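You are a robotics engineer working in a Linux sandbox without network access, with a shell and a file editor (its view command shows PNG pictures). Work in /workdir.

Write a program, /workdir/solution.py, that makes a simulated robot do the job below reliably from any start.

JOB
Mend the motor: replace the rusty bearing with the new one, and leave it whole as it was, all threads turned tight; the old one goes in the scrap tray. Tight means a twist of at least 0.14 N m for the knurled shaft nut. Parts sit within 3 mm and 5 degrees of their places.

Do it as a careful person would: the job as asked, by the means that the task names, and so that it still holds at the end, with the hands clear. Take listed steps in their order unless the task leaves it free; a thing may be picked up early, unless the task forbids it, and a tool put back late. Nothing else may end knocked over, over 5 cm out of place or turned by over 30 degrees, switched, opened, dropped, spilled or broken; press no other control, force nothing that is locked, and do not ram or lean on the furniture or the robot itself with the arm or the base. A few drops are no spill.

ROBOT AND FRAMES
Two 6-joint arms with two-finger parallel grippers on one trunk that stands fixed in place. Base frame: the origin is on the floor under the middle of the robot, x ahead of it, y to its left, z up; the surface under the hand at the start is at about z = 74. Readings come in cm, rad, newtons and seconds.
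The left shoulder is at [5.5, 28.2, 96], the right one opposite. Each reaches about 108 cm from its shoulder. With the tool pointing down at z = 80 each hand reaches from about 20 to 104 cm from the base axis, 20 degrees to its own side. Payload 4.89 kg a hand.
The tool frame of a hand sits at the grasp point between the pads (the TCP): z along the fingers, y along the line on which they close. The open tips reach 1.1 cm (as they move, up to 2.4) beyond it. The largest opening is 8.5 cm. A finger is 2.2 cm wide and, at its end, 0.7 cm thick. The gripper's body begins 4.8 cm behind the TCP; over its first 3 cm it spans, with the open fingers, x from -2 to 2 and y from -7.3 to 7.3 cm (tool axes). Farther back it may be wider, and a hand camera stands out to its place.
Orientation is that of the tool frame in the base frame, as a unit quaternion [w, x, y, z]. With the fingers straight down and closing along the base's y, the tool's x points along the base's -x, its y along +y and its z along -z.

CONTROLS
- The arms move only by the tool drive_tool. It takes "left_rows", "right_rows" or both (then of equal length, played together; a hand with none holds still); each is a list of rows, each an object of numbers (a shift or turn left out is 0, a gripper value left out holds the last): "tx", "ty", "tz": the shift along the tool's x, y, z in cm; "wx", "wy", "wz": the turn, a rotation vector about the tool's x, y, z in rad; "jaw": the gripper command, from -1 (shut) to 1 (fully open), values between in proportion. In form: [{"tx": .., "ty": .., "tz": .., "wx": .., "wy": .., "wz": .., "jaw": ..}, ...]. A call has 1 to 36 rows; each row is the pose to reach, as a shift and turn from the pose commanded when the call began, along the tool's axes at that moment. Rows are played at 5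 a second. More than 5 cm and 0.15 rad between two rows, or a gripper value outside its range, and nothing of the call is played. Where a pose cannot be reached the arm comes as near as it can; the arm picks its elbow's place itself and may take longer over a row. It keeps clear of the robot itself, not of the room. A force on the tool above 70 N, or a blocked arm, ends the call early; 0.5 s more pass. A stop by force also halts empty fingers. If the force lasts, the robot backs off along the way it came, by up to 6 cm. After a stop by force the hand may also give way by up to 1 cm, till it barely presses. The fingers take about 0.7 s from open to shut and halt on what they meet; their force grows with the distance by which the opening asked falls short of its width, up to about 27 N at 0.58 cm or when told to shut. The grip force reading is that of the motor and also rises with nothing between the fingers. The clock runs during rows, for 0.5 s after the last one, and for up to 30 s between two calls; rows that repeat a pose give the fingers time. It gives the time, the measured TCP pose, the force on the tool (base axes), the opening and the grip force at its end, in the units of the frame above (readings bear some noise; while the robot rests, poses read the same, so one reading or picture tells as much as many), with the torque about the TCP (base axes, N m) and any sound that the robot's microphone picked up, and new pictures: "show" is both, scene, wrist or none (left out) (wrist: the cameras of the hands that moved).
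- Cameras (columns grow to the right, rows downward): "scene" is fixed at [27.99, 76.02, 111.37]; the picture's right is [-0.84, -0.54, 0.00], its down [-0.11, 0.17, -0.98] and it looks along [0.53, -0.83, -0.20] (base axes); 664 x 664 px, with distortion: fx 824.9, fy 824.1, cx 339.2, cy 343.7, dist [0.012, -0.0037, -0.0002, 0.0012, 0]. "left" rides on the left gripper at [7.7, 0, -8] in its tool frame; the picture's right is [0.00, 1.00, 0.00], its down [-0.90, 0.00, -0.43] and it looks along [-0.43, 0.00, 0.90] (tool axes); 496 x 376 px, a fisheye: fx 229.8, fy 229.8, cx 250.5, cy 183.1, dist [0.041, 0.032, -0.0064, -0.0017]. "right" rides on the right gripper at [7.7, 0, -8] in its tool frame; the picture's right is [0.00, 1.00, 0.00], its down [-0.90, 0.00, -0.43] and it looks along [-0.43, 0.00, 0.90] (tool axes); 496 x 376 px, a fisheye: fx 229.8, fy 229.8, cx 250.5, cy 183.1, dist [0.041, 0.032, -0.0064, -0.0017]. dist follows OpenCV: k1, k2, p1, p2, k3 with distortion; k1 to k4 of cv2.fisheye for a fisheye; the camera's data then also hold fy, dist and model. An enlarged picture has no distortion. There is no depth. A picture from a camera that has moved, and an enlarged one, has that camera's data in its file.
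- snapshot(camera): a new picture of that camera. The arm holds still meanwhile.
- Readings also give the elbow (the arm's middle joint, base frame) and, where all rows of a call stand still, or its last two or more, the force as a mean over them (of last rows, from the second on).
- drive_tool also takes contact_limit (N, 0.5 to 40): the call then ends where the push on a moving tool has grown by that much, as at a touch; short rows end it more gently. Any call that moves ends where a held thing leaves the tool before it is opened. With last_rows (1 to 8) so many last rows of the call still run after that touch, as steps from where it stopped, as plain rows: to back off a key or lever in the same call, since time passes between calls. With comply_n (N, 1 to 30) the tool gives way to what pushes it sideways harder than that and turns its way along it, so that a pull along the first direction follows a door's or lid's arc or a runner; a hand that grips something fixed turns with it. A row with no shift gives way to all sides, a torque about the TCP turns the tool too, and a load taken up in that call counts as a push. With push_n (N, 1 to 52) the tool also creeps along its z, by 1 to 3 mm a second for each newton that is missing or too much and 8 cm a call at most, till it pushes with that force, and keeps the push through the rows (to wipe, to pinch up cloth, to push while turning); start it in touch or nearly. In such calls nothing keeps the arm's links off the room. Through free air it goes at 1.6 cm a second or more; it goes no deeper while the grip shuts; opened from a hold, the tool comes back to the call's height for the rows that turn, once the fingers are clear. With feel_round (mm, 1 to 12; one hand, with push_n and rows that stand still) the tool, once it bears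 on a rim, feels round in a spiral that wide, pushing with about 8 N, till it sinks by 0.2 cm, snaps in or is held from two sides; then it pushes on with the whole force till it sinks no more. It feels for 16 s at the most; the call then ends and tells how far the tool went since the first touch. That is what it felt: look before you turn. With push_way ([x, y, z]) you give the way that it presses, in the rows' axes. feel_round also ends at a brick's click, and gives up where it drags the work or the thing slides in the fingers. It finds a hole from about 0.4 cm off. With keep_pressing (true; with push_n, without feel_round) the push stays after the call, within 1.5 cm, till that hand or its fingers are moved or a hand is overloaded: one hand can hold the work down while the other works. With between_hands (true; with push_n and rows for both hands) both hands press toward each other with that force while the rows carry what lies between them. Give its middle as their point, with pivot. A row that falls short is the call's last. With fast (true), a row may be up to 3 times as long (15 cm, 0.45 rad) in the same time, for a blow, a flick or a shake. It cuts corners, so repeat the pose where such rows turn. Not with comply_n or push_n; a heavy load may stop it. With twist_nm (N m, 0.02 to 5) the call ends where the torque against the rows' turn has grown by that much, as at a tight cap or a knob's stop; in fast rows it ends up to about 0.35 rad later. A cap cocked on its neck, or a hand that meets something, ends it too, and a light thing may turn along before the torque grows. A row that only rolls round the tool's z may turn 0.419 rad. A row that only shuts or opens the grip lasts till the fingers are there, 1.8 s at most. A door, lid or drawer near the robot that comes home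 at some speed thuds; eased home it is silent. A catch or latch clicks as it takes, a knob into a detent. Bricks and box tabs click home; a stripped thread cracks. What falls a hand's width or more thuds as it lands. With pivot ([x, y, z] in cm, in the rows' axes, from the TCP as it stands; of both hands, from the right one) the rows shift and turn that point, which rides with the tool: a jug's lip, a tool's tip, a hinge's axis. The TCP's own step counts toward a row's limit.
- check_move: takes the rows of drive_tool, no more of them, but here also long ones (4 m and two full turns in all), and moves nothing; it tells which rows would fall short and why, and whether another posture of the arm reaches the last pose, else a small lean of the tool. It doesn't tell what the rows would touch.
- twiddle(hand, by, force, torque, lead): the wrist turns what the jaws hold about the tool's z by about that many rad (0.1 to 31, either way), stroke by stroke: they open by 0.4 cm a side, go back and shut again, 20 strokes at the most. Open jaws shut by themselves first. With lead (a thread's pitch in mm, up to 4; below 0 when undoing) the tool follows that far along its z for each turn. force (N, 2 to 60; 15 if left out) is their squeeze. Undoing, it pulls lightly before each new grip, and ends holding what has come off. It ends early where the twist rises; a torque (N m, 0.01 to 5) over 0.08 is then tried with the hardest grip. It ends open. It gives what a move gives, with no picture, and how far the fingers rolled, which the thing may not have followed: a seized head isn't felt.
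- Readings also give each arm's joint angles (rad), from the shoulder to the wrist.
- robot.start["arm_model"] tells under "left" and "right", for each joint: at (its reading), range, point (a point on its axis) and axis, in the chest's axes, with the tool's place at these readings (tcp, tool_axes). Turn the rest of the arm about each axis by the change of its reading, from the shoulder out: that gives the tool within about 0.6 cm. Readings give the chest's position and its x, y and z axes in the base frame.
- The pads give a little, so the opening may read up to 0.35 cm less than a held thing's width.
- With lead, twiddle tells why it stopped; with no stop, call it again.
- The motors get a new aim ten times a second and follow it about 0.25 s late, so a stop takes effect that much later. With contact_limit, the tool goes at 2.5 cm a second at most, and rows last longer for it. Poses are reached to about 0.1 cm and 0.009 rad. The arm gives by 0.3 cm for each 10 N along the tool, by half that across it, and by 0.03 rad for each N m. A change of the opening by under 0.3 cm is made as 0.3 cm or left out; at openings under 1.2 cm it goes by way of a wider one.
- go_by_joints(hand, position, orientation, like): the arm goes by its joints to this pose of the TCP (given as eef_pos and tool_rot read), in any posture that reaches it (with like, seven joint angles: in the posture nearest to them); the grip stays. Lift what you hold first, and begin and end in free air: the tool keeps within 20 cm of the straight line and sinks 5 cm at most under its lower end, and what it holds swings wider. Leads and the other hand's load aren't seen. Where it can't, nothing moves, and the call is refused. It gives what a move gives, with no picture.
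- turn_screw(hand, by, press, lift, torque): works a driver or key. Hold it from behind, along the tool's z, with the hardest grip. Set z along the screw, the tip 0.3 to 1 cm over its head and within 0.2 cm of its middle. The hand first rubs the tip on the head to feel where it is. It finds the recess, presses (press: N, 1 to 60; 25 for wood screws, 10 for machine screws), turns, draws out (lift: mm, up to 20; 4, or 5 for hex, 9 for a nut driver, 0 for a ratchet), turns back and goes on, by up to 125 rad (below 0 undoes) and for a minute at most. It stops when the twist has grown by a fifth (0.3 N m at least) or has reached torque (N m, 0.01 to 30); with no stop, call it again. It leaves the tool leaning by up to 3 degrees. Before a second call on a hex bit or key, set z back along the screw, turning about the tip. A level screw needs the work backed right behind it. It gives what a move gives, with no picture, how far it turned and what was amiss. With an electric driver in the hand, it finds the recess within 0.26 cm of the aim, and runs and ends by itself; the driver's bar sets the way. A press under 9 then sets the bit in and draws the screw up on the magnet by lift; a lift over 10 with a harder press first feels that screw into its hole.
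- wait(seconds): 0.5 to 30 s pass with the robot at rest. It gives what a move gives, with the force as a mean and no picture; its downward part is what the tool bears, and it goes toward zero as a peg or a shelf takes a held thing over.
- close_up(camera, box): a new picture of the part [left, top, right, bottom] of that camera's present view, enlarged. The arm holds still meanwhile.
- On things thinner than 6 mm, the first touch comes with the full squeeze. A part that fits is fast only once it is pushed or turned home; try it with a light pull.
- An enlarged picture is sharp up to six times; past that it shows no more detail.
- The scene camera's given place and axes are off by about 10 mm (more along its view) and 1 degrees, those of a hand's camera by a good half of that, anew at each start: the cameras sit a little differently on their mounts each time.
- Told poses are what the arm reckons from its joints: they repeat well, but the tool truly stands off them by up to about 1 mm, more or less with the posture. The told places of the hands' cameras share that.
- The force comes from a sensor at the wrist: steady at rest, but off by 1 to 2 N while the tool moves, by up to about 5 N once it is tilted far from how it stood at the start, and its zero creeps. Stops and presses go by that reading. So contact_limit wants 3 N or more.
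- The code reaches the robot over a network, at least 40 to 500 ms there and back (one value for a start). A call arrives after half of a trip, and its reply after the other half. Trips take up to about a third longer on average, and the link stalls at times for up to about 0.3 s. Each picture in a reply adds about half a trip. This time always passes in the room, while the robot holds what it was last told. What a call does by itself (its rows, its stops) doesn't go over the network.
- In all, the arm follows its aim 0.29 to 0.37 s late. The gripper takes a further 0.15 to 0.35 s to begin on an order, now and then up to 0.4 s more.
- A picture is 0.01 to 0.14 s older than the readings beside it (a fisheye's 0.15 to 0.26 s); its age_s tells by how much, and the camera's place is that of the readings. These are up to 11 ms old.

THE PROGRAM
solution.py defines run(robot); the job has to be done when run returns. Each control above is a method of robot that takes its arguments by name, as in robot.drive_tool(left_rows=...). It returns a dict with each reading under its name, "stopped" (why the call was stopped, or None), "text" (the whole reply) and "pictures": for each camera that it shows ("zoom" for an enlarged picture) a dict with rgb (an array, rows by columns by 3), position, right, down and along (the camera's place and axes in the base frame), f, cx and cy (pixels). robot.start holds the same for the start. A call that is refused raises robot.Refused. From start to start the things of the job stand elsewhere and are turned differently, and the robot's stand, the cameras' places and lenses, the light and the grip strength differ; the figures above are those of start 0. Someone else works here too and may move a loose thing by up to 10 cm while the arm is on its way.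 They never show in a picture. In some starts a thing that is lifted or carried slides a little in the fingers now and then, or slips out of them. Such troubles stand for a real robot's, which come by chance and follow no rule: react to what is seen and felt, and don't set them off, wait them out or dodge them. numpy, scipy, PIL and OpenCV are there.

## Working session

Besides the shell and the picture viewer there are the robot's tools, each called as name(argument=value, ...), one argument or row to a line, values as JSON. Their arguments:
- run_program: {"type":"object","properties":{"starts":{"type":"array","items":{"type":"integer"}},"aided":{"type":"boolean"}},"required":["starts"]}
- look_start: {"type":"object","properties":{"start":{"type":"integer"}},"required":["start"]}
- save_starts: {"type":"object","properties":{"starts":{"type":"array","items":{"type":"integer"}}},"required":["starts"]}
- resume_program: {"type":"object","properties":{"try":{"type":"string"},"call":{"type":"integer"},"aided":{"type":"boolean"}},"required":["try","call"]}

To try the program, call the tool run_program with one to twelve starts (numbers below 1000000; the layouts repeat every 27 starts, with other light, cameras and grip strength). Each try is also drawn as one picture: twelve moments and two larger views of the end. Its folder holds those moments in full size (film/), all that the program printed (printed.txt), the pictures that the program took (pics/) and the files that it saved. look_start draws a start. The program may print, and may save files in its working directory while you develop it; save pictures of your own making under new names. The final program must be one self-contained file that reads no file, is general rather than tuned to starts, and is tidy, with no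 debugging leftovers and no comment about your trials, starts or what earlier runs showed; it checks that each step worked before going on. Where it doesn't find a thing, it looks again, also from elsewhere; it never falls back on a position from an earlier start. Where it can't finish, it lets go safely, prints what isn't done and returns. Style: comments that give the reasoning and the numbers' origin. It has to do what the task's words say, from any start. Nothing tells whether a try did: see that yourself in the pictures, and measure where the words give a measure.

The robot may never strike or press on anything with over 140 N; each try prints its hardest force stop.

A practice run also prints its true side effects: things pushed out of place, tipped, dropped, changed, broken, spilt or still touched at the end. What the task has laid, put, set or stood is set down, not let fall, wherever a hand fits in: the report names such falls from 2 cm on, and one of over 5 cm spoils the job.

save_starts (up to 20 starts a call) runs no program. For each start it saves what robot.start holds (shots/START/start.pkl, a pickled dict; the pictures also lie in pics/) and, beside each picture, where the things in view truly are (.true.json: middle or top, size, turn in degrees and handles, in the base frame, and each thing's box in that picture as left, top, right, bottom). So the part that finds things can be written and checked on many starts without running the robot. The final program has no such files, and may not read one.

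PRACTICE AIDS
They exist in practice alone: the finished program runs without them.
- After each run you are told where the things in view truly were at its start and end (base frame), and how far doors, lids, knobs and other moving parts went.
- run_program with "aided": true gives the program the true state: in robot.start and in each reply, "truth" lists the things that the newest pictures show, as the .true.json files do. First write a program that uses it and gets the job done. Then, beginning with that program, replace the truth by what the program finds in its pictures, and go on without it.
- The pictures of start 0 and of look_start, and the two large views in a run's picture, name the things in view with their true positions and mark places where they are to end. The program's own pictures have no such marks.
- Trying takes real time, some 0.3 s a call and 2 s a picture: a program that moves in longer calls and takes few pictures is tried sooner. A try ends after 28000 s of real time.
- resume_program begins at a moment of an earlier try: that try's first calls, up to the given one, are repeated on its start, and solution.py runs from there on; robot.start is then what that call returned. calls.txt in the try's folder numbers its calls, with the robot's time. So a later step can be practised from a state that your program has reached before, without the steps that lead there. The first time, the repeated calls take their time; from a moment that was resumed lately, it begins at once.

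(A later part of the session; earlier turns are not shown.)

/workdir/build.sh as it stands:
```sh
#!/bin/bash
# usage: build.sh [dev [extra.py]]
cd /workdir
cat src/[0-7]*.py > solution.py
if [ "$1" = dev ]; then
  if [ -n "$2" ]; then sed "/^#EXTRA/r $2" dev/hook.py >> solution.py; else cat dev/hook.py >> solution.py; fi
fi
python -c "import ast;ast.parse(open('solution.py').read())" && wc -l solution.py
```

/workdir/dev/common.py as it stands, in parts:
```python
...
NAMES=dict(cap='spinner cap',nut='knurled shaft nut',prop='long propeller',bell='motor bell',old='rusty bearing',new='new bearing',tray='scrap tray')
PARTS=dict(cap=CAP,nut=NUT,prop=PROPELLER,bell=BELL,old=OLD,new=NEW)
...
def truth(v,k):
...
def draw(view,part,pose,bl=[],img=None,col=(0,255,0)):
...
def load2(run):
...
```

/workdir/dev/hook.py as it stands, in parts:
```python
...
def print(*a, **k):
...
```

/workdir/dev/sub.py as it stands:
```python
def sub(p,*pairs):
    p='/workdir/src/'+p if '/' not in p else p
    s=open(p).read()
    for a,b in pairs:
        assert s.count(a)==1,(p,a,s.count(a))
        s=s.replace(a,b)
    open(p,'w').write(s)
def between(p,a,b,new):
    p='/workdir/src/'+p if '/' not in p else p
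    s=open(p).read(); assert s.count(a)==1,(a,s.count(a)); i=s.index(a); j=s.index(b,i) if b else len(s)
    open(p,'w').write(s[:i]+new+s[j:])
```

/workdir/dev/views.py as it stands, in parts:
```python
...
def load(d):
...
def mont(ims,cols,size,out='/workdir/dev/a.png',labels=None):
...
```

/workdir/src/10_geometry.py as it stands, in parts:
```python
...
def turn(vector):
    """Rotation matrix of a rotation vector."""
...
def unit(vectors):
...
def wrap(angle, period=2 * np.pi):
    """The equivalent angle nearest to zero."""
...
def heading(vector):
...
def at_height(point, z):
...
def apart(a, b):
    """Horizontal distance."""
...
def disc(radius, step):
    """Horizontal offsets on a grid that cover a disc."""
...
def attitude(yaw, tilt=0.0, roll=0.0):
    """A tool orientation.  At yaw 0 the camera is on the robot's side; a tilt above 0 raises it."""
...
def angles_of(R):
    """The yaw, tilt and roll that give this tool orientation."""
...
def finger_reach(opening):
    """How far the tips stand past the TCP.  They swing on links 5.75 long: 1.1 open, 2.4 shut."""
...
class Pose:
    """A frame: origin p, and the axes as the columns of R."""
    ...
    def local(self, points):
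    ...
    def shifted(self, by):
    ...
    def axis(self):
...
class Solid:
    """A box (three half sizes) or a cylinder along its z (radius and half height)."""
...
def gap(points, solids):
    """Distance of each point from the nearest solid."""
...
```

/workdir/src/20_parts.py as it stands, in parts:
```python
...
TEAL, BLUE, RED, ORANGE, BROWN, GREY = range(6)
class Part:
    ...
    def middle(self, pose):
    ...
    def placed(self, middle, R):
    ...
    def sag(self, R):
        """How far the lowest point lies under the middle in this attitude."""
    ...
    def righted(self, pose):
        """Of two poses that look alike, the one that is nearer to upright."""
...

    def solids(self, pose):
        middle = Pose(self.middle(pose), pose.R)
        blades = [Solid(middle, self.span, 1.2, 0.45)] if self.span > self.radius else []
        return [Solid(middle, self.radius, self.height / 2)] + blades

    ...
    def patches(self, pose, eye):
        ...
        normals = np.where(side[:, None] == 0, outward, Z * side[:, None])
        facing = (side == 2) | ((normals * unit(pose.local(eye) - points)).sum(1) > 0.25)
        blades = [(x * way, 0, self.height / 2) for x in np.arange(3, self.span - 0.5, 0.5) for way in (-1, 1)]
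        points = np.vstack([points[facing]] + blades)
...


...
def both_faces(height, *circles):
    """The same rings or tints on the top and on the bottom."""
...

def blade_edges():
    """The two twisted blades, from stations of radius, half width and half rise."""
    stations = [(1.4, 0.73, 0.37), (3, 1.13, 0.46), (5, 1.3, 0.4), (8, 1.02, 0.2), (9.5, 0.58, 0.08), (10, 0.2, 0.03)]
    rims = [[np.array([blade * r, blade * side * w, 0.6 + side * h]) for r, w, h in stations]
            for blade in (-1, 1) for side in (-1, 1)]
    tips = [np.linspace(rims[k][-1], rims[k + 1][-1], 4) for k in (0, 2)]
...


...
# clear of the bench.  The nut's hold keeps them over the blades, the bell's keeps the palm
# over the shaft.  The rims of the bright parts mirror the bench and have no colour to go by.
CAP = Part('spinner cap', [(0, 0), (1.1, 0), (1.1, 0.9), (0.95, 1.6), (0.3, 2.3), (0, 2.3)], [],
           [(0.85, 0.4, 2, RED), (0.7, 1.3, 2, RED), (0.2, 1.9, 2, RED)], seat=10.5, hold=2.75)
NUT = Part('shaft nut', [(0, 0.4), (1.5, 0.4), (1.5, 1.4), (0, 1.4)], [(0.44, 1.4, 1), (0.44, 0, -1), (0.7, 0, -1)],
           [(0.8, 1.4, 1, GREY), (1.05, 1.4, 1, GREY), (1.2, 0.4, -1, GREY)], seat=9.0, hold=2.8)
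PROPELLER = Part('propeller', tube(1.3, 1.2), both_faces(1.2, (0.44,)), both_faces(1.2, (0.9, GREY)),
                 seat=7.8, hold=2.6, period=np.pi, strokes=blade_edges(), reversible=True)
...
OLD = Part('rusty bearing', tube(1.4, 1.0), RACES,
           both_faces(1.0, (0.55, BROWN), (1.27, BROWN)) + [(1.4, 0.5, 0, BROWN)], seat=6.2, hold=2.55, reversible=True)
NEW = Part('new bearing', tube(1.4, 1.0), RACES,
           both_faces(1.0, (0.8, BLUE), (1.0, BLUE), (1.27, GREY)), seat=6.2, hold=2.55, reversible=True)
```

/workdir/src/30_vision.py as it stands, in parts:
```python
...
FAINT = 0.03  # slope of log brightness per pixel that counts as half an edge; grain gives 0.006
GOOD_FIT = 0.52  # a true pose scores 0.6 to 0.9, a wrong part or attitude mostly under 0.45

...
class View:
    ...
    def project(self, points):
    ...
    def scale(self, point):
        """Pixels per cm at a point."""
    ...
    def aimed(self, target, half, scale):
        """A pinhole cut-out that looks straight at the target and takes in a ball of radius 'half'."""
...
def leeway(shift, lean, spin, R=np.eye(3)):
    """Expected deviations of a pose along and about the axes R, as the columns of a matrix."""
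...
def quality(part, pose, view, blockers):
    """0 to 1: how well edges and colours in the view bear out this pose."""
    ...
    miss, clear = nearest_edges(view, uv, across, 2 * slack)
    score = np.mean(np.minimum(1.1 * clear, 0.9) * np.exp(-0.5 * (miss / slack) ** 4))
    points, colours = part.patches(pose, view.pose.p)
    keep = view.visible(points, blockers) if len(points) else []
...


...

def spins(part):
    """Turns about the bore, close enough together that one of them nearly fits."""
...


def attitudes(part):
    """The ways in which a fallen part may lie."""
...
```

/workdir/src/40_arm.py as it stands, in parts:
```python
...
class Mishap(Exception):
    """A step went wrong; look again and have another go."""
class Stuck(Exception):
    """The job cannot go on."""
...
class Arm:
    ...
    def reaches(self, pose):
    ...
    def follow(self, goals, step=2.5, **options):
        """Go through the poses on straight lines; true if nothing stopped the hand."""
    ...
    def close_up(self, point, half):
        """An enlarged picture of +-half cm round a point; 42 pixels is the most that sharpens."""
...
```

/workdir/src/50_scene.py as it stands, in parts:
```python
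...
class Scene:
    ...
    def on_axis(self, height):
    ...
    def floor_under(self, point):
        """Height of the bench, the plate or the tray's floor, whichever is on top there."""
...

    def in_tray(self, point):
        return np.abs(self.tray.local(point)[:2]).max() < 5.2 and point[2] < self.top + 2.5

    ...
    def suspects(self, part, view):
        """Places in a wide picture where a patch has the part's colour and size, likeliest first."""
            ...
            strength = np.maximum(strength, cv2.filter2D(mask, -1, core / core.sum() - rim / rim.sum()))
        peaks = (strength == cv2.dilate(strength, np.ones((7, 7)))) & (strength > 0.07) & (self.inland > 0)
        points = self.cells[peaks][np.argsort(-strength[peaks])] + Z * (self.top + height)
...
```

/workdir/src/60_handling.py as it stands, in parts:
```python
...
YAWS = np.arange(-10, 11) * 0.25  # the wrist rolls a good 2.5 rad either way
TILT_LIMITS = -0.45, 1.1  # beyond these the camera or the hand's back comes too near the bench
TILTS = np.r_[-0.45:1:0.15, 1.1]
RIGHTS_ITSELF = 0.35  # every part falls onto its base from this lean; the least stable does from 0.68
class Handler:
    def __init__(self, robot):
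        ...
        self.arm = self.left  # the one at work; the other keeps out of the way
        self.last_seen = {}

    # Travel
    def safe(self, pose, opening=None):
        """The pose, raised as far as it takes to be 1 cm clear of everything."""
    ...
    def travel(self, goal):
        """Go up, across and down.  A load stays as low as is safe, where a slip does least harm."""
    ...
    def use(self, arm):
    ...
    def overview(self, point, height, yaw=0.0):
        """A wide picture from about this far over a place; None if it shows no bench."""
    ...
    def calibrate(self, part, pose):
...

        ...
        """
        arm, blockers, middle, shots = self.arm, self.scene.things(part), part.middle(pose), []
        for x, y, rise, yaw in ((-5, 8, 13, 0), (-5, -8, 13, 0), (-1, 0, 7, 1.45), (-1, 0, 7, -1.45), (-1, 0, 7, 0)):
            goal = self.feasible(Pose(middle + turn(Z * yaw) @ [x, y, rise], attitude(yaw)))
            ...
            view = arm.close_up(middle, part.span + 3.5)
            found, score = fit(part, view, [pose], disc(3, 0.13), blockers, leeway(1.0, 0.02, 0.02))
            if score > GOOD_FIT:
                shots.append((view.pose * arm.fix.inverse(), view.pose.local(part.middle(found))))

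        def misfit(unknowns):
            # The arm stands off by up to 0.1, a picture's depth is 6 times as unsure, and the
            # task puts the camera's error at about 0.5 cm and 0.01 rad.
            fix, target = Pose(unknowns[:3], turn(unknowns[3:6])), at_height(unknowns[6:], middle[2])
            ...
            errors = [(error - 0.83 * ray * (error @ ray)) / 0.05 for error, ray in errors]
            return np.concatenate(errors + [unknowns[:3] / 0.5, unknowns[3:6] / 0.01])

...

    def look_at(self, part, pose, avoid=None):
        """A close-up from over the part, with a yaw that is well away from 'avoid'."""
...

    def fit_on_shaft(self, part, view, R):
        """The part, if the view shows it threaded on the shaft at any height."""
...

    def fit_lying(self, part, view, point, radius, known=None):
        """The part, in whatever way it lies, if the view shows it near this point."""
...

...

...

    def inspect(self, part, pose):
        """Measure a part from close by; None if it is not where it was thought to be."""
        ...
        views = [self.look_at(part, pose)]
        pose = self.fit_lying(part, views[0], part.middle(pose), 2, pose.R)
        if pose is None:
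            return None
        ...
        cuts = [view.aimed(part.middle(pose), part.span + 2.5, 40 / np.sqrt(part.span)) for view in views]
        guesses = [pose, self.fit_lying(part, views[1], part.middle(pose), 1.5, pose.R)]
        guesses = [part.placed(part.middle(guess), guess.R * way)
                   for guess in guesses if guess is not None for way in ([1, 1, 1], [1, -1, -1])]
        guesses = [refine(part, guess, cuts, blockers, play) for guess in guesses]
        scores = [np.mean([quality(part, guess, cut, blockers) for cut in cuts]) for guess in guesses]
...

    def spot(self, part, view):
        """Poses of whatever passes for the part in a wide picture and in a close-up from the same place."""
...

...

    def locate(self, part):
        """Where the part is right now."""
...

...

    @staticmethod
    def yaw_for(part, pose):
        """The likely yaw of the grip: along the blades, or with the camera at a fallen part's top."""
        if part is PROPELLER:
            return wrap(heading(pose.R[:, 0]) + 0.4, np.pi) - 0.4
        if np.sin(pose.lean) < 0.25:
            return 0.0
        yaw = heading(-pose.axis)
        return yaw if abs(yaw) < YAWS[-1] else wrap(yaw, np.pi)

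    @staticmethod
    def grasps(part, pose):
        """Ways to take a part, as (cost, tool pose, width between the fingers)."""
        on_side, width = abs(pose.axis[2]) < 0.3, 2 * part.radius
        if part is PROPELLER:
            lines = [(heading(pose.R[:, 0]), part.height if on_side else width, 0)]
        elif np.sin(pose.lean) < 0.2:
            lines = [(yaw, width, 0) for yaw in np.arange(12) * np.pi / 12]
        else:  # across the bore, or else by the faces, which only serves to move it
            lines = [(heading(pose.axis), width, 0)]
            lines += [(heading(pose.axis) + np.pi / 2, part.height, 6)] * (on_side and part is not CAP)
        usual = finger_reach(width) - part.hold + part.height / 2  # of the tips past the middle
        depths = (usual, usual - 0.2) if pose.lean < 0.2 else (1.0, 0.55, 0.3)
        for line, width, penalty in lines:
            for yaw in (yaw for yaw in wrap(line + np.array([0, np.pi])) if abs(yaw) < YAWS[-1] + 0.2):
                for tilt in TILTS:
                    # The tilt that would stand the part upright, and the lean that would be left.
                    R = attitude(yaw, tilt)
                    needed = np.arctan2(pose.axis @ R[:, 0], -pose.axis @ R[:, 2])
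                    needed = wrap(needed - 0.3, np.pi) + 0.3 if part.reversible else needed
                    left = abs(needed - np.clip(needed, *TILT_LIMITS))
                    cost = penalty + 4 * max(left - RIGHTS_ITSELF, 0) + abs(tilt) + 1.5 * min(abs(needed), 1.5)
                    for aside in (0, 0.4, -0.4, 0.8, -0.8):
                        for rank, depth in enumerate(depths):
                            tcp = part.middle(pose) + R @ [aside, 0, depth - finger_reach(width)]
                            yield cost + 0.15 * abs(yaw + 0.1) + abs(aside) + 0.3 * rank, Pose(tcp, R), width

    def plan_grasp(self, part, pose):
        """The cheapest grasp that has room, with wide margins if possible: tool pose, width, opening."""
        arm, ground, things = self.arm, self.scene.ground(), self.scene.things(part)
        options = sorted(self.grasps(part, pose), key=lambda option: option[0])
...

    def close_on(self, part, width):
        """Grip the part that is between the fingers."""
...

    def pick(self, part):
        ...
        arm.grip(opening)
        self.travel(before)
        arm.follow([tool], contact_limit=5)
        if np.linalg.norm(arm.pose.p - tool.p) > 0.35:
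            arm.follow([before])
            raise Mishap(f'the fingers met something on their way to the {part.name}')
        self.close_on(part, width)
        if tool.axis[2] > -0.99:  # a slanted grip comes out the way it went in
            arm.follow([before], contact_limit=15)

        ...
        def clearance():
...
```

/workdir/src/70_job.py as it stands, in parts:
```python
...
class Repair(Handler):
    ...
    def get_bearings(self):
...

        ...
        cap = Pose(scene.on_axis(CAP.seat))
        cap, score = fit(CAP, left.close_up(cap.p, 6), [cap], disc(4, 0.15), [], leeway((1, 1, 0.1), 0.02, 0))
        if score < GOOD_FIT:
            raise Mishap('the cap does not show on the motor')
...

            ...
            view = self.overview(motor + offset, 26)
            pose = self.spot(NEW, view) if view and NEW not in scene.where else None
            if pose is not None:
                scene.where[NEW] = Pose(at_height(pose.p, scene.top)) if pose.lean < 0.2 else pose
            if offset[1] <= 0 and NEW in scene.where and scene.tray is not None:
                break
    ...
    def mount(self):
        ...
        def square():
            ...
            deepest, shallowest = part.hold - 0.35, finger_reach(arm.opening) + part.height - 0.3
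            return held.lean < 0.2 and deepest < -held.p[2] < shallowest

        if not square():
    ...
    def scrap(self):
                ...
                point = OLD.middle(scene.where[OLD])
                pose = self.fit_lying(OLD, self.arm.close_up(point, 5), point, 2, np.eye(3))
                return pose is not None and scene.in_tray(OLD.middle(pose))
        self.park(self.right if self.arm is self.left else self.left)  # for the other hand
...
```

View /workdir/dev/a.png

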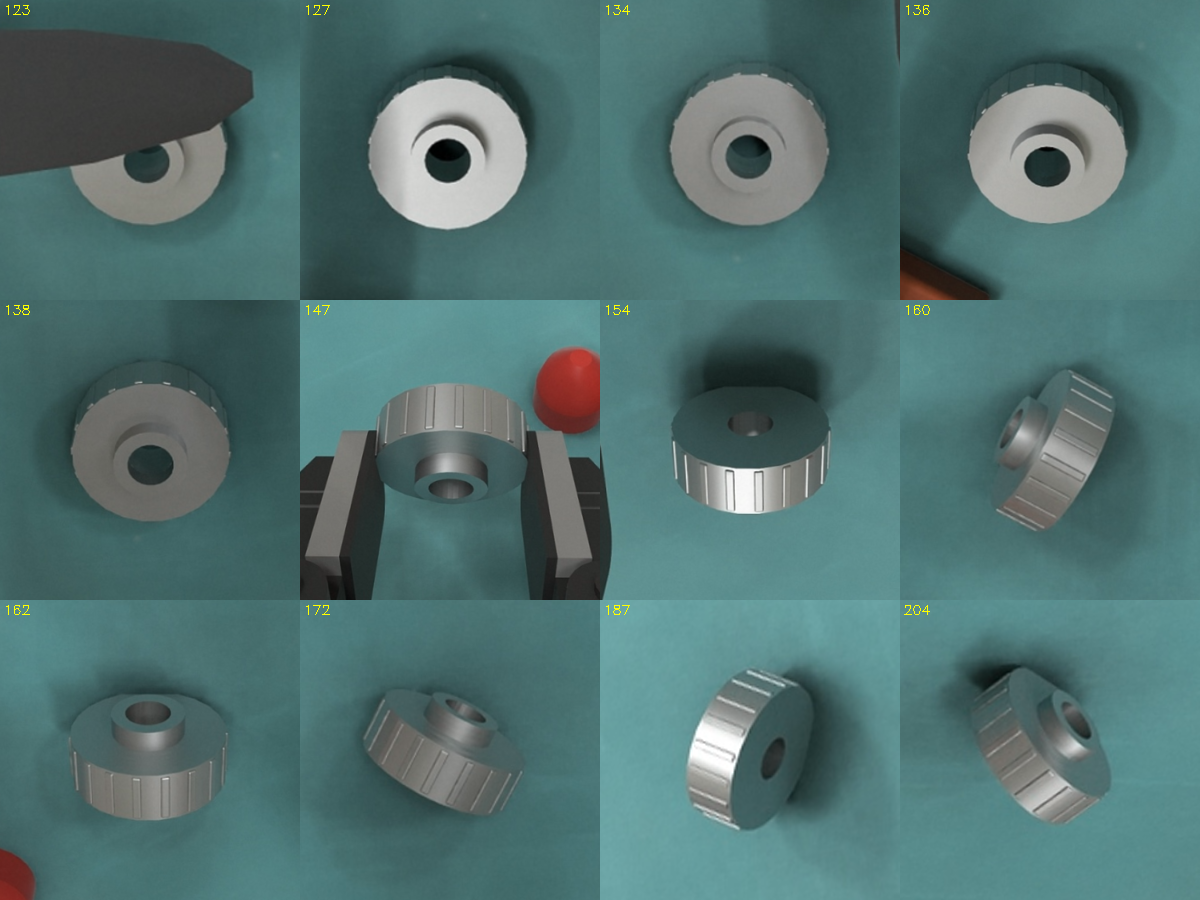

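```bash
cd /workdir && cp -r src dev/src_bak1 && python - <<'E'
import sys; sys.path.insert(0,'dev')
from sub import *
sub('20_parts.py',
("""        facing = (side == 2) | ((normals * unit(pose.local(eye) - points)).sum(1) > 0.25)
""","""        sight = unit(pose.local(eye) - points)
        square = (normals * sight).sum(1)
        # Bright metal is grey only where it mirrors the ceiling rather than the bench.
        skyward = (2 * square[:, None] * normals - sight) @ pose.R[2] > 0.2
        facing = (side == 2) | ((square > 0.25) & (skyward | (colour != GREY)))
"""),
("""# over the shaft.  The rims of the bright parts mirror the bench and have no colour to go by.
""","""# over the shaft.
"""),
("""           [(0.8, 1.4, 1, GREY), (1.05, 1.4, 1, GREY), (1.2, 0.4, -1, GREY)], seat=9.0, hold=2.8)
""","""           [(0.8, 1.4, 1, GREY), (1.05, 1.4, 1, GREY), (1.2, 0.4, -1, GREY), (1.5, 0.7, 0, GREY), (1.5, 1.1, 0, GREY)],
           seat=9.0, hold=2.8)
"""),
("""           both_faces(1.0, (0.8, BLUE), (1.0, BLUE), (1.27, GREY)), seat=6.2, hold=2.55, reversible=True)
""","""           both_faces(1.0, (0.8, BLUE), (1.0, BLUE), (1.27, GREY)) + [(1.4, 0.3, 0, GREY), (1.4, 0.7, 0, GREY)],
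           seat=6.2, hold=2.55, reversible=True)
"""))
E
cat > dev/t_lying.py <<'E'
import sys; sys.path.insert(0,'dev')
from common import *
from concurrent.futures import ProcessPoolExecutor
def handler(v):
    h=Handler.__new__(Handler); s=h.scene=Scene(); T=v.truth
    return h
def scene_of(run,V,n):
    T={}
    for m in sorted(V):
        if m<=n: T.update(V[m].truth)
    s=Scene(); 
    first=V[sorted(V)[3]].truth
    c=[t for m in sorted(V)[:8] for t in V[m].truth.values() if t['name']=='spinner cap'][0]['centre']
    s.motor=Pose([c[0],c[1],0])
    if 'scrap tray' in T: s.tray=Pose(np.r_[T['scrap tray']['centre'][:2],0],turn(Z*np.radians(T['scrap tray']['yaw'])))
    for k,p in PARTS.items():
        t=T.get(NAMES[k])
        if t and t['tilt']<15 and t['centre'][2]>70: s.where[p]=p.placed(np.array(t['centre']),turn(Z*np.radians(t['yaw'])))
    s.inland[:]=10
    return s
def job(a):
    run,k,ns=a; V=load2(run); out=[]
    for n in ns:
        v=V[n]; t=v.truth[NAMES[k]]; c=np.array(t['centre'])
        h=Handler.__new__(Handler); h.scene=scene_of(run,V,n); part=PARTS[k]
        ray=unit(v.pose.p-c); point=c+ray*(74+0.4+0.6*part.radius-c[2])/ray[2]+[0.4,-0.3,0]
        global fit
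        qs=[]; f0=fit
        def f1(*a,**kw):
            r=f0(*a,**kw); qs.append(round(float(r[1]),2)); return r
        fit=f1; r=h.fit_lying(part,v,point,2.5); fit=f0
        pose=r[0] if isinstance(r,tuple) else r
        out.append(f"{run} {n} {k} tilt {t['tilt']} z {c[2]} sc {v.scale(c):.0f} q {qs} "+('None' if pose is None else f"lean {np.degrees(pose.lean):.0f} err {part.middle(pose)-c}"))
    return out
if __name__=='__main__':
    jobs=[]
    for d in sorted(sum([glob.glob(f'runs/{a}*') for a in sys.argv[1:]],[])):
        run=d.split('/')[-1]; V=load2(run)
        for k in PARTS:
            ns=[]
            for n,v in V.items():
                t=v.truth.get(NAMES[k])
                if t and v.fisheye is None and t['tilt']>15 and not (PARTS[k].reversible and t['tilt']>165) and 73<t['centre'][2]<78:
                    c=np.array(t['centre'])
                    if np.abs(v.project(c)-248).max()<110: ns.append(n)
            if ns: jobs.append((run,k,ns[:14]))
    with ProcessPoolExecutor(4) as ex:
        for o in ex.map(job,jobs): print('\n'.join(o))
E
nproc; python dev/t_lying.py 016
```

```text
2
016_start108 168 bell tilt 161 z 76.6 sc 36 q [] lean 160 err [ 0.25  0.2  -0.16]
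016_start108 170 bell tilt 161 z 76.6 sc 36 q [] lean 160 err [ 0.18  0.1  -0.05]
016_start108 172 bell tilt 161 z 76.6 sc 37 q [] lean 160 err [ 0.19  0.18 -0.05]
016_start111 123 nut tilt 180 z 74.7 sc 43 q [] lean 26 err [-0.31 -0.02  0.5 ]
016_start111 127 nut tilt 180 z 74.7 sc 43 q [] lean 1 err [-0.04 -0.01 -0.38]
016_start111 134 nut tilt 180 z 74.7 sc 43 q [] lean 180 err [ 0.01 -0.03 -0.11]
016_start111 136 nut tilt 180 z 74.7 sc 59 q [] lean 180 err [-0.03 -0.04 -0.05]
016_start111 138 nut tilt 180 z 74.7 sc 58 q [] lean 180 err [-0.02 -0.01 -0.09]
016_start111 154 nut tilt 90 z 75.4 sc 57 q [] lean 91 err [-0.03 -0.08  0.03]
016_start111 160 nut tilt 90 z 75.4 sc 46 q [] lean 90 err [-0.21 -0.15  0.31]
016_start111 162 nut tilt 90 z 75.4 sc 56 q [] lean 89 err [-0.05 -0.13  0.01]
016_start111 172 nut tilt 90 z 75.4 sc 44 q [] lean 89 err [ 0.03 -0.14 -0.05]
016_start111 182 nut tilt 90 z 75.4 sc 15 q [] lean 89 err [-0.07 -0.19 -0.03]
016_start111 187 nut tilt 90 z 75.4 sc 21 q [] lean 91 err [-0.13  0.05  0.3 ]
016_start111 188 nut tilt 90 z 75.4 sc 21 q [] lean 91 err [-0.13  0.04  0.28]
016_start111 204 nut tilt 90 z 75.4 sc 28 q [] lean 89 err [ 0.15 -0.33  0.06]
016_start112 196 new tilt 28 z 75.1 sc 42 q [] lean 28 err [-0.02  0.02 -0.12]
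016_start112 198 new tilt 28 z 75.1 sc 63 q [] lean 30 err [-0.05  0.   -0.06]
016_start112 200 new tilt 28 z 75.1 sc 62 q [] lean 28 err [-0.04  0.03 -0.09]
```

```bash
cd /workdir && sed -i 's/        global fit$/        import common as C/; s/qs=\[\]; f0=fit/qs=[]; f0=C.fit/; s/fit=f1; r=h.fit_lying(part,v,point,2.5); fit=f0/C.fit=f1; r=h.fit_lying(part,v,point,2.5); C.fit=f0/; s/ProcessPoolExecutor(4)/ProcessPoolExecutor(2)/' dev/t_lying.py && cat > dev/t_nut.py <<'E'
import sys; sys.path.insert(0,'dev')
from common import *
V=load2('016_start111')
ims=[];lab=[]
for n in (123,127,134,136,138):
    v=V[n]; t=v.truth[NAMES['nut']]; c=np.array(t['centre'])
    for R in (np.eye(3),turn(X*np.pi)):
        g=NUT.placed(c,R)
        pose,q=fit(NUT,v,[g],disc(1,0.14),[],leeway(0.4,0.2,0.2))
        pose2,q2=fit(NUT,v,[g],disc(1,0.14),[],leeway((0.4,0.4,0.05),0.02,0.2))
        print(n,round(np.degrees(pose.lean)),round(q,2),NUT.middle(pose)-c,'|',round(np.degrees(pose2.lean)),round(q2,2),NUT.middle(pose2)-c)
        cut=v.aimed(c,2.8,60); ims.append(draw(cut,NUT,pose)); lab.append(f'{n} {q:.2f}')
mont(ims,4,300,labels=lab)
E
python dev/t_nut.py
```

```text
123 14 0.44 [ 0.13 -0.06 -0.69] | 0 0.3 [-0.24 -0.06 -0.03]
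123 179 0.38 [-0.03 -0.05 -0.07] | 180 0.38 [-0.06 -0.05 -0.01]
127 16 0.6 [ 0.02 -0.3  -0.78] | 0 0.63 [-0.05  0.06 -0.14]
127 180 0.74 [-0.04 -0.02 -0.02] | 180 0.74 [-0.04 -0.01 -0.01]
134 12 0.54 [ 0.01  0.13 -0.42] | 2 0.57 [ 0.   -0.17 -0.11]
134 180 0.73 [ 0.01 -0.03 -0.13] | 179 0.72 [ 0.01 -0.05 -0.04]
136 0 0.63 [-0.04 -0.03 -0.43] | 1 0.6 [-0.11  0.08 -0.2 ]
136 180 0.74 [-0.03 -0.04 -0.06] | 180 0.74 [-0.04 -0.03 -0.03]
138 0 0.59 [-0.02 -0.02 -0.46] | 2 0.52 [-0.03 -0.22 -0.14]
138 180 0.69 [-0.02 -0.   -0.1 ] | 179 0.69 [-0.02 -0.03 -0.05]
```

View /workdir/dev/a.png

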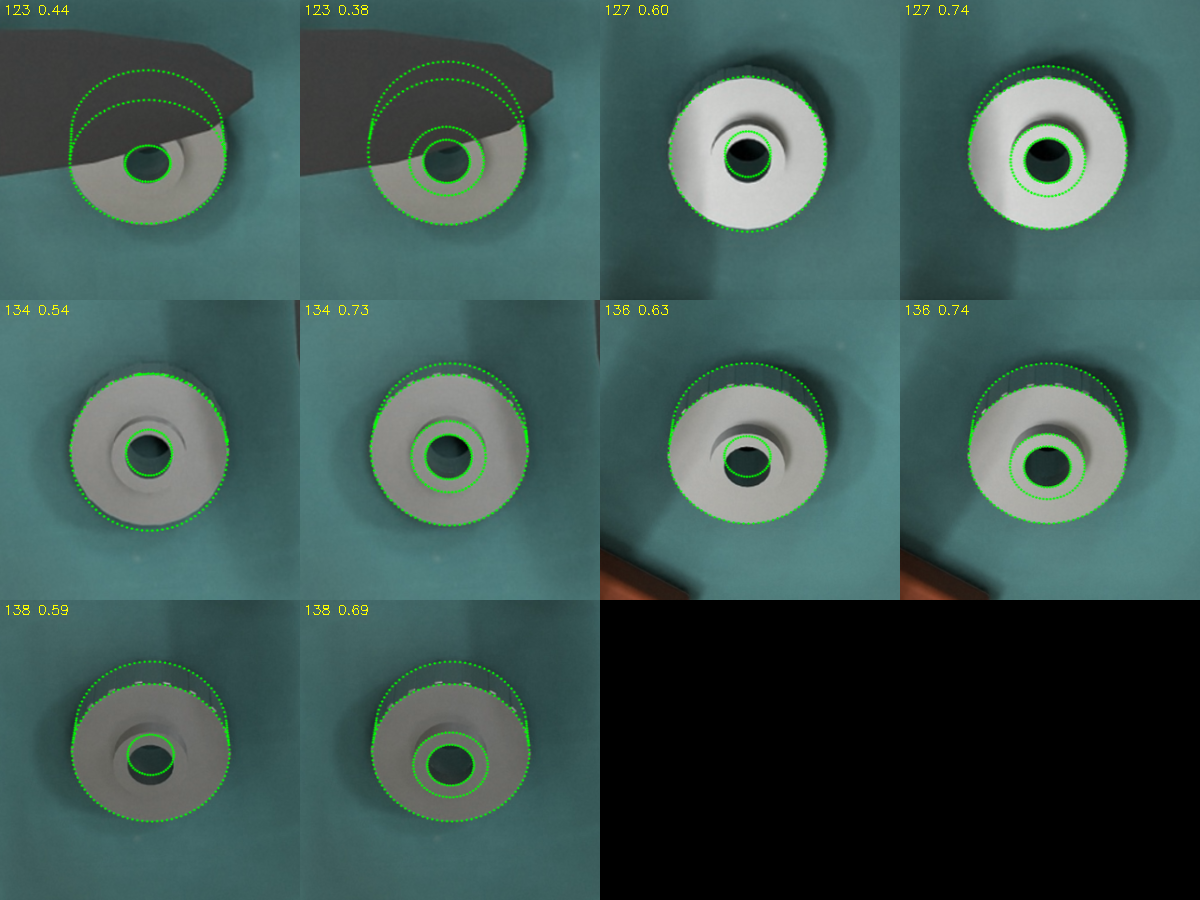

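```bash
cd /workdir && python - <<'E'
import sys; sys.path.insert(0,'dev')
from sub import *
# ---- parts
sub('20_parts.py',
('''def blade_edges():
    """The two twisted blades, from stations of radius, half width and half rise."""
    stations = [(1.4, 0.73, 0.37), (3, 1.13, 0.46), (5, 1.3, 0.4), (8, 1.02, 0.2), (9.5, 0.58, 0.08), (10, 0.2, 0.03)]
    rims = [[np.array([blade * r, blade * side * w, 0.6 + side * h]) for r, w, h in stations]
''','''# Stations along a twisted blade: radius, half width and half rise.
BLADE = [(1.4, 0.73, 0.37), (3, 1.13, 0.46), (5, 1.3, 0.4), (6.5, 1.16, 0.3), (8, 1.02, 0.2), (9.5, 0.58, 0.08), (10, 0.2, 0.03)]


def blade_edges():
    rims = [[np.array([blade * r, blade * side * w, 0.6 + side * h]) for r, w, h in BLADE]
'''),
('''    def solids(self, pose):
''','''    def either_way(self, R):
        """The attitude, and the same upside down if that looks different."""
        return [R] if self.reversible else [R, R * [1, -1, -1]]

    def solids(self, pose):
'''))
sub('30_vision.py',
('''def spins(part):''','''def fit_uncalibrated(part, view, pose, radius):
    """As fit, for a camera that may truly be nearer or farther by four times its usual error."""
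    ray = unit(view.pose.p - part.middle(pose))
    guesses = [pose.shifted(ray * depth) for depth in np.arange(-4, 5) * 0.6]
    return fit(part, view, guesses, disc(radius, 0.13), [], leeway(1.0, 0.02, 0.02))


def spins(part):'''))
sub('50_scene.py',("& (strength > 0.07) & (self.inland > 0)","& (strength > 0.07) & (self.inland > 1)"))
sub('60_handling.py',
("""        self.last_seen = {}
""","""        self.last_seen, self.missed = {}, []  # where each lost part was; tool poses of failed grips
"""),
("""        arm, blockers, middle, shots = self.arm, self.scene.things(part), part.middle(pose), []
""","""        arm, middle, shots = self.arm, part.middle(pose), []
"""),
("""            found, score = fit(part, view, [pose], disc(3, 0.13), blockers, leeway(1.0, 0.02, 0.02))
""","""            found, score = fit_uncalibrated(part, view, pose, 3)
"""))
between('60_handling.py',"""            return np.concatenate(errors + [unknowns[:3] / 0.5""","    def look_at(",
'''            return np.concatenate(errors + [unknowns / [0.5, 0.5, 0.9, 0.01, 0.01, 0.01, np.inf, np.inf]])

        while len(shots) >= 4:
            solution = least_squares(misfit, np.r_[np.zeros(6), middle[:2]])
            misses = np.abs(solution.fun[:-8]).reshape(-1, 3).max(1)
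            if misses.max() < 4:
                arm.fix, arm.calibrated = Pose(solution.x[:3], turn(solution.x[3:6])), True
                return part.placed(at_height(solution.x[6:], middle[2]), pose.R)
            del shots[misses.argmax()]
        return None

''')
sub('60_handling.py',("""[unknowns / [0.5, 0.5, 0.9, 0.01, 0.01, 0.01, np.inf, np.inf]])""","""[unknowns[:3] / [0.5, 0.5, 0.9], unknowns[3:6] / 0.01])"""),("solution.fun[:-8]","solution.fun[:-6]"),
("# task puts the camera's error at about 0.5 cm and 0.01 rad.","# task puts the camera's error at about 0.5 cm (more along its view) and 0.01 rad."))
between('60_handling.py',"    def fit_lying(","    def inspect(",
'''    def fit_lying(self, part, view, point, radius, known=np.eye(3)):
        """The part, in whatever way it lies, if the view shows it near this point; and the fit's quality."""
        scene, ray, best = self.scene, unit(view.pose.p - point), (None, GOOD_FIT)
        blockers, shifts = scene.things(part), disc(radius, 0.14 * np.sqrt(part.span))

        def resting(R, height):
            return part.placed(point + ray * (scene.top + height + part.sag(R) - point[2]) / ray[2], R)

        # First as it was or upside down, then any way on the ground, then caught higher up on another thing.
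        rounds = [([part.placed(point, R @ spin) for R in part.either_way(known) for spin in spins(part)], 0.04)]
        for height in (0.3, 2.5, 5, 7.5, 10):
            if height < 1 or gap(part.middle(resting(np.eye(3), height)), blockers) < part.span + 0.5:
                rounds.append(([resting(R, height) for R in attitudes(part)], 0.2))
        for guesses, lean in rounds:
            pose, score = fit(part, view, guesses, shifts, blockers, leeway(0.4, lean, 0.2), 8)
            if score > best[1] and scene.bears(part, pose):
                best = part.righted(pose), score
            if best[1] > SURE_FIT:
                break
        return best

''')
sub('60_handling.py',
("""        pose = self.fit_lying(part, views[0], part.middle(pose), 2, pose.R)
""","""        pose, _ = self.fit_lying(part, views[0], part.middle(pose), 2, pose.R)
"""),
("""        guesses = [pose, self.fit_lying(part, views[1], part.middle(pose), 1.5, pose.R)]
        guesses = [part.placed(part.middle(guess), guess.R * way)
                   for guess in guesses if guess is not None for way in ([1, 1, 1], [1, -1, -1])]
""","""        guesses = [pose, self.fit_lying(part, views[1], part.middle(pose), 1.5, pose.R)[0]]
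        guesses = [part.placed(part.middle(guess), R) for guess in guesses if guess for R in part.either_way(guess.R)]
"""))
between('60_handling.py',"    def spot(","    def locate(",
'''    def sightings(self, part, view):
        """Whatever passes for the part in a wide picture and in a close-up from the same place, best first."""
        found = []
        for point in self.scene.suspects(part, view):
            found.append(self.fit_lying(part, self.arm.close_up(point, part.span + 4), point, 2.5))
            if found[-1][1] > SURE_FIT:
                break
        return [pose for pose, _ in sorted(found, key=lambda entry: -entry[1]) if pose]

    def search(self, part):
        """Look for a part from several sides, first round where it was last, then over the whole bench."""
        scene, motor = self.scene, self.scene.motor.p
        last = self.last_seen.get(part, motor)
        lookouts = [(last - X * 3, 19, 0), (last, 19, -1.5), (last, 19, 1.5), (motor + [-8, -25, 0], 26, 0),
                    (motor + [-5, 28, 0], 26, 0), (motor + [4, 12, 0], 17, -1.8), (motor + [4, -12, 0], 17, 1.8)]
        for point, height, yaw in lookouts:
            self.use(self.left)
            view = self.overview(point, height, yaw)
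            if view is None:
                continue
            threaded = apart(point, motor) < 15 and self.fit_on_shaft(
                part, self.arm.close_up(scene.on_axis(part.seat + 2), part.span + 3), np.eye(3))
            for pose in [threaded] if threaded else self.sightings(part, view)[:2]:
                scene.where[part] = pose
                pose = self.inspect(part, pose)
                del scene.where[part]
                if pose is not None:
                    return pose
        raise Stuck(f'the {part.name} is nowhere to be seen within reach')

''')
sub('30_vision.py',("GOOD_FIT = 0.52  # a true pose scores 0.6 to 0.9, a wrong part or attitude mostly under 0.45","GOOD_FIT, SURE_FIT = 0.52, 0.66  # a true pose scores 0.6 to 0.9, a wrong part or attitude mostly under 0.45"))
sub('50_scene.py',
('''    def in_tray(''','''    def bears(self, part, pose):
        """Whether a part can rest like this, give or take the error of one view."""
        hull = pose(part.hull())
        return hull[:, 2].min() > self.top - 0.9 and gap(hull, self.ground() + self.things(part)).min() < 1

    def in_tray('''))
between('60_handling.py','''    @staticmethod
    def grasps(''',"    def close_on(",
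'''    @staticmethod
    def holds(part, pose):
        """Where the fingers may close: place, heading of the pads, width, depths of the tips, extra cost."""
        middle, width, on_side = part.middle(pose), 2 * part.radius, abs(pose.axis[2]) < 0.3
        usual = finger_reach(width) - part.hold + part.height / 2
        depths = (usual, usual - 0.2) if pose.lean < 0.2 else (1.0, 0.55, 0.3)
        if part is PROPELLER:
            line = heading(pose.R[:, 0])
            yield middle, line, part.height if on_side else width, depths, 0
            for r, w, h in BLADE[2:4]:  # by a blade, which only serves to move it
                for blade in (-1, 1):
                    _, across, rise = np.abs(turn(-Z * line) @ pose.R @ [0, blade * w, h])
                    yield middle + pose.R[:, 0] * blade * r, line, 2 * across, (rise + 0.3, rise + 0.13), 3
        elif np.sin(pose.lean) < 0.2:
            for line in np.arange(12) * np.pi / 12:
                yield middle, line, width, depths, 0
        else:
            yield middle, heading(pose.axis), width, depths, 0
            if on_side and part is not CAP:  # by its faces, which only serves to move it
                yield middle, heading(pose.axis) + np.pi / 2, part.height, depths, 6

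    def grasps(self, part, pose):
        """Ways to take a part, as (cost, tool pose, width between the fingers)."""
        for place, line, width, depths, penalty in self.holds(part, pose):
            for yaw in (yaw for yaw in wrap(line + np.array([0, np.pi])) if abs(yaw) < YAWS[-1] + 0.2):
                for tilt in TILTS:
                    # The tilt that would stand the part upright, and the lean that would be left.
                    R = attitude(yaw, tilt)
                    needed = np.arctan2(pose.axis @ R[:, 0], -pose.axis @ R[:, 2])
                    needed = wrap(needed - 0.3, np.pi) + 0.3 if part.reversible else needed
                    left = abs(needed - np.clip(needed, *TILT_LIMITS))
                    cost = penalty + 4 * max(left - RIGHTS_ITSELF, 0) + abs(tilt) + 1.5 * min(abs(needed), 1.5)
                    cost += 0.15 * abs(yaw + 0.1)
                    for aside in (0, 0.4, -0.4, 0.8, -0.8):
                        for rank, depth in enumerate(depths):
                            tool = Pose(place + R @ [aside, 0, depth - finger_reach(width)], R)
                            alike = sum(apart(tool.p, other.p) < 1.2 and abs(R[:, 1] @ other.R[:, 1]) > 0.9
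                                        for other in self.missed)
                            yield cost + abs(aside) + 0.3 * rank + 2 * alike, tool, width

    def plan_grasp(self, part, pose):
        """The cheapest grasp that has room, with wide margins if possible: tool pose, width, opening."""
        arm, things, blades = self.arm, self.scene.things(part), part.solids(pose)[1:]
        options = sorted(self.grasps(part, pose), key=lambda option: option[0])
        for spare, margin, dearest in ((1.4, 0.5, 0.6), (0.8, 0.2, 2), (1.2, 0.3, 20), (0.6, 0.05, 20)):
            ground = [Solid(slab.pose, *(slab.half + [margin, margin, 0])) for slab in self.scene.ground()]
            for cost, tool, width in options:
                if cost > options[0][0] + dearest:
                    break
                way_in = [-tool.axis * back + Z * up for back, up in ((0, 0), (1.5, 0), (3, 0), (4.5, 0), (4.5, 3), (4.5, 7))]
                if (all(arm.clearance(tool, each, ground)[0] > 0.04 for each in (width, width + spare))
                        and arm.clearance(tool, width + spare, things + blades, way_in).min() > min(margin, spare / 2)
                        and arm.clearance(tool, width, things)[0] > margin
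                        and arm.reaches(tool) and arm.reaches(self.safe(tool.shifted(way_in[3])))):
                    return tool, width, width + spare
        raise Mishap(f'there is no room to grip the {part.name}')

''')
sub('60_handling.py',
("""        self.travel(before)
        arm.follow([tool], contact_limit=5)
""","""        self.travel(before)
        self.missed.append(tool)
        arm.follow([tool], contact_limit=5)
"""),
("""        self.close_on(part, width)
        if tool""","""        self.close_on(part, width)
        self.missed.clear()
        if tool"""))
sub('70_job.py',
("""        cap, score = fit(CAP, left.close_up(cap.p, 6), [cap], disc(4, 0.15), [], leeway((1, 1, 0.1), 0.02, 0))
""","""        cap, score = fit_uncalibrated(CAP, left.close_up(cap.p, 6), cap, 4)
"""),
("""            pose = self.spot(NEW, view) if view and NEW not in scene.where else None
            if pose is not None:
                scene.where[NEW] = Pose(at_height(pose.p, scene.top)) if pose.lean < 0.2 else pose
""","""            for pose in self.sightings(NEW, view)[:1] if view and NEW not in scene.where else []:
                scene.where[NEW] = Pose(at_height(pose.p, scene.top)) if pose.lean < 0.2 else pose
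"""),
("""            return held.lean < 0.2 and deepest < -held.p[2] < shallowest
""","""            return held.lean < 0.2 and deepest < -held.p[2] < shallowest and abs(held.p[0]) < 1.5
"""),
("""                pose = self.fit_lying(OLD, self.arm.close_up(point, 5), point, 2, np.eye(3))
""","""                pose, _ = self.fit_lying(OLD, self.arm.close_up(point, 5), point, 2)
"""))
E
python dev/t_lying.py 016
```

```text
016_start108 168 bell tilt 161 z 76.6 sc 36 q [0.38, 0.74] lean 160 err [ 0.25  0.2  -0.16]
016_start108 170 bell tilt 161 z 76.6 sc 36 q [0.45, 0.81] lean 160 err [ 0.18  0.1  -0.05]
016_start108 172 bell tilt 161 z 76.6 sc 37 q [0.57, 0.76] lean 160 err [ 0.19  0.18 -0.05]
016_start111 123 nut tilt 180 z 74.7 sc 43 q [0.0, 0.9] lean 26 err [-0.31 -0.02  0.5 ]
016_start111 127 nut tilt 180 z 74.7 sc 43 q [0.72] lean 180 err [-0.04 -0.01 -0.  ]
016_start111 134 nut tilt 180 z 74.7 sc 43 q [0.73] lean 179 err [ 0.01 -0.05 -0.07]
016_start111 136 nut tilt 180 z 74.7 sc 59 q [0.73] lean 180 err [-0.03 -0.04 -0.05]
016_start111 138 nut tilt 180 z 74.7 sc 58 q [0.68] lean 180 err [-0.02 -0.01 -0.08]
016_start111 154 nut tilt 90 z 75.4 sc 57 q [0.24, 0.72] lean 91 err [-0.03 -0.08  0.03]
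016_start111 160 nut tilt 90 z 75.4 sc 46 q [0.23, 0.62] lean 90 err [-0.21 -0.15  0.31]
016_start111 162 nut tilt 90 z 75.4 sc 56 q [0.23, 0.7] lean 89 err [-0.05 -0.13  0.01]
016_start111 172 nut tilt 90 z 75.4 sc 44 q [0.18, 0.57] lean 89 err [ 0.03 -0.14 -0.05]
016_start111 182 nut tilt 90 z 75.4 sc 15 q [0.22, 0.67] lean 89 err [-0.07 -0.19 -0.03]
016_start111 187 nut tilt 90 z 75.4 sc 21 q [0.2, 0.74] lean 91 err [-0.13  0.05  0.3 ]
016_start111 188 nut tilt 90 z 75.4 sc 21 q [0.19, 0.75] lean 91 err [-0.13  0.04  0.28]
016_start111 204 nut tilt 90 z 75.4 sc 28 q [0.17, 0.65] lean 89 err [ 0.15 -0.33  0.06]
016_start112 196 new tilt 28 z 75.1 sc 42 q [0.43, 0.85] lean 28 err [-0.02  0.02 -0.12]
016_start112 198 new tilt 28 z 75.1 sc 63 q [0.8] lean 22 err [-0.06  0.15  0.05]
016_start112 200 new tilt 28 z 75.1 sc 62 q [0.69] lean 22 err [ 0.1   0.01 -0.34]
```

```bash
cd /workdir && python - <<'E'
import sys; sys.path.insert(0,'dev')
from sub import *
sub('30_vision.py',("""    score = np.mean(np.minimum(1.1 * clear, 0.9) * np.exp(-0.5 * (miss / slack) ** 4))
""","""    score = np.mean(np.minimum(1.1 * clear, 0.9) * np.exp(-0.5 * (miss / slack) ** 4)) * min(1.0, 0.5 + share)
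"""))
E
cat > dev/t_cal2.py <<'E'
import sys; sys.path.insert(0,'dev')
from common import *
V=load2('016_start110')
for n in (20,22,24,26,29,31,50,52,54,56,59,61):
    v=V[n]; t=time.time()
    pose,q=fit_uncalibrated(CAP,v,Pose([79.9,18.1,84.5]),3)
    print(n,round(q,2),CAP.middle(pose),round(time.time()-t,1))
E
python dev/t_cal2.py
cat > dev/t_grasp.py <<'E'
import sys; sys.path.insert(0,'dev')
from common import *
class R: pass
def make(start=0):
    r=R(); r.start=pickle.load(open(f'shots/{start}/start.pkl','rb')); return Repair(r)
h=make(); s=h.scene; s.motor=Pose([85.5,12.5,0]); s.leaflet=Pose([94,12.5,0]); s.tray=Pose([80,-15,0])
rng=np.random.default_rng(int(sys.argv[2]) if len(sys.argv)>2 else 0)
def drop(part,xy,R):
    for z in np.arange(95,73,-0.05):
        pose=part.placed(np.r_[xy,z],R); H=pose(part.hull())
        if gap(H,s.ground()+s.things()).min()<0.02: return pose
for key in sys.argv[1].split(','):
    part=PARTS[key]; bad=[]; N=0; tmax=0
    while N<40:
        xy=s.motor.p[:2]+rng.uniform(-10,8,2)
        R=turn(Z*rng.uniform(0,6.3))@turn(Y*(rng.choice([0,np.pi/2,np.pi]) if key!='prop' else 0))
        pose=drop(part,xy,R); low=part.middle(pose)[2]-part.sag(R)-74
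        if low>0.9 or abs(low-(s.floor_under(pose.p)-74))>0.15: continue
        N+=1; s.where={part:pose}; t=time.time()
        try:
            tool,w,o=h.plan_grasp(part,pose); 
            if np.linalg.norm(tool.p[:2]-part.middle(pose)[:2])>3 or abs(o-w-0.6)<0.01: print('  ',key,np.round(part.middle(pose)-s.on_axis(0),1),'lean',round(np.degrees(pose.lean)),round(np.degrees(heading(R[:,0]))),'->',tool.p-part.middle(pose),angles_of(tool.R),round(w,1),round(o-w,1))
        except Mishap: print('FAIL',key,np.round(part.middle(pose)-s.on_axis(0),1),'lean',round(np.degrees(pose.lean)),'head',round(np.degrees(heading(pose.axis if key!='prop' else R[:,0]))))
        tmax=max(tmax,time.time()-t); s.where={}
    print(key,'tmax',round(tmax,1))
E
ls shots | head -3; python dev/t_grasp.py prop,nut,new,bell,cap
```

```text
20 0.9 [80.39 18.08 84.03] 0.2
22 0.87 [80.4  18.05 84.06] 0.1
24 0.88 [80.41 18.14 83.96] 0.1
26 0.84 [79.83 17.5  84.06] 0.1
29 0.84 [81.13 17.55 84.09] 0.1
31 0.9 [80.45 18.08 84.07] 0.1
50 0.9 [80.38 18.09 84.05] 0.1
52 0.87 [80.39 18.05 84.07] 0.1
54 0.89 [80.41 18.13 83.97] 0.1
56 0.84 [79.83 17.51 84.08] 0.1
59 0.85 [81.13 17.56 84.09] 0.1
61 0.9 [80.45 18.1  84.06] 0.1
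0
1
10
FAIL prop [ 5.4 -9.4  0.6] lean 0 head -97
   prop [-5.7  5.8  0.6] lean 0 21 -> [-4.66 -1.8   1.87] [0.37 0.   0.  ] 2.6 1.2
   prop [-2.1  7.2  0.6] lean 0 -180 -> [-5.   -0.04  1.87] [0.01 0.   0.  ] 2.6 1.2
FAIL prop [ 7.1 -1.7  0.6] lean 0 head -86
   prop [-2.7  6.4  0.6] lean 0 16 -> [-4.82 -1.34  1.87] [0.27 0.   0.  ] 2.6 1.2
   prop [-2.9  6.4  0.6] lean 0 -157 -> [4.61 1.93 1.87] [0.4 0.  0. ] 2.6 1.2
   prop [-6.6  2.1  0.6] lean 0 70 -> [-1.68 -4.71  1.87] [1.23 0.   0.  ] 2.6 1.2
   prop [-2.4  5.8  0.6] lean 0 31 -> [4.27 2.6  1.87] [0.55 0.   0.  ] 2.6 1.2
   prop [4.2 0.  1.4] lean 0 80 -> [-1.1  -6.41  1.82] [1.4 0.  0. ] 2.3 1.2
FAIL prop [ 6.2 -3.8  0.6] lean 0 head 86
   prop [-5.8  3.5  0.6] lean 0 -128 -> [3.05 3.96 1.87] [0.91 0.   0.  ] 2.6 1.2
   prop [-2.9 -6.4  0.6] lean 0 -21 -> [-4.65  1.83  1.87] [-0.37  0.    0.  ] 2.6 1.2
   prop [-5.9  2.5  0.6] lean 0 -109 -> [1.62 4.73 1.87] [1.24 0.   0.  ] 2.6 1.2
   prop [-6.4  1.5  0.6] lean 0 -75 -> [-1.27  4.84  1.87] [-1.31  0.    0.  ] 2.6 1.2
   prop [ 0.9 -6.6  0.6] lean 0 42 -> [-3.69 -3.38  1.87] [0.74 0.   0.  ] 2.6 1.2
FAIL prop [5.8 7.  0.6] lean 0 head 95
prop tmax 0.7
FAIL nut [7.2 2.9 1.5] lean 90 head -31
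nut tmax 1.2
FAIL new [6.9 1.3 0.5] lean 180 head 81
new tmax 2.0
bell tmax 0.5
FAIL cap [7.1 1.7 1.1] lean 90 head 133
cap tmax 0.4
```

```bash
cd /workdir && ./build.sh dev dev/x_drop.py
```

```text
1819 solution.py
```

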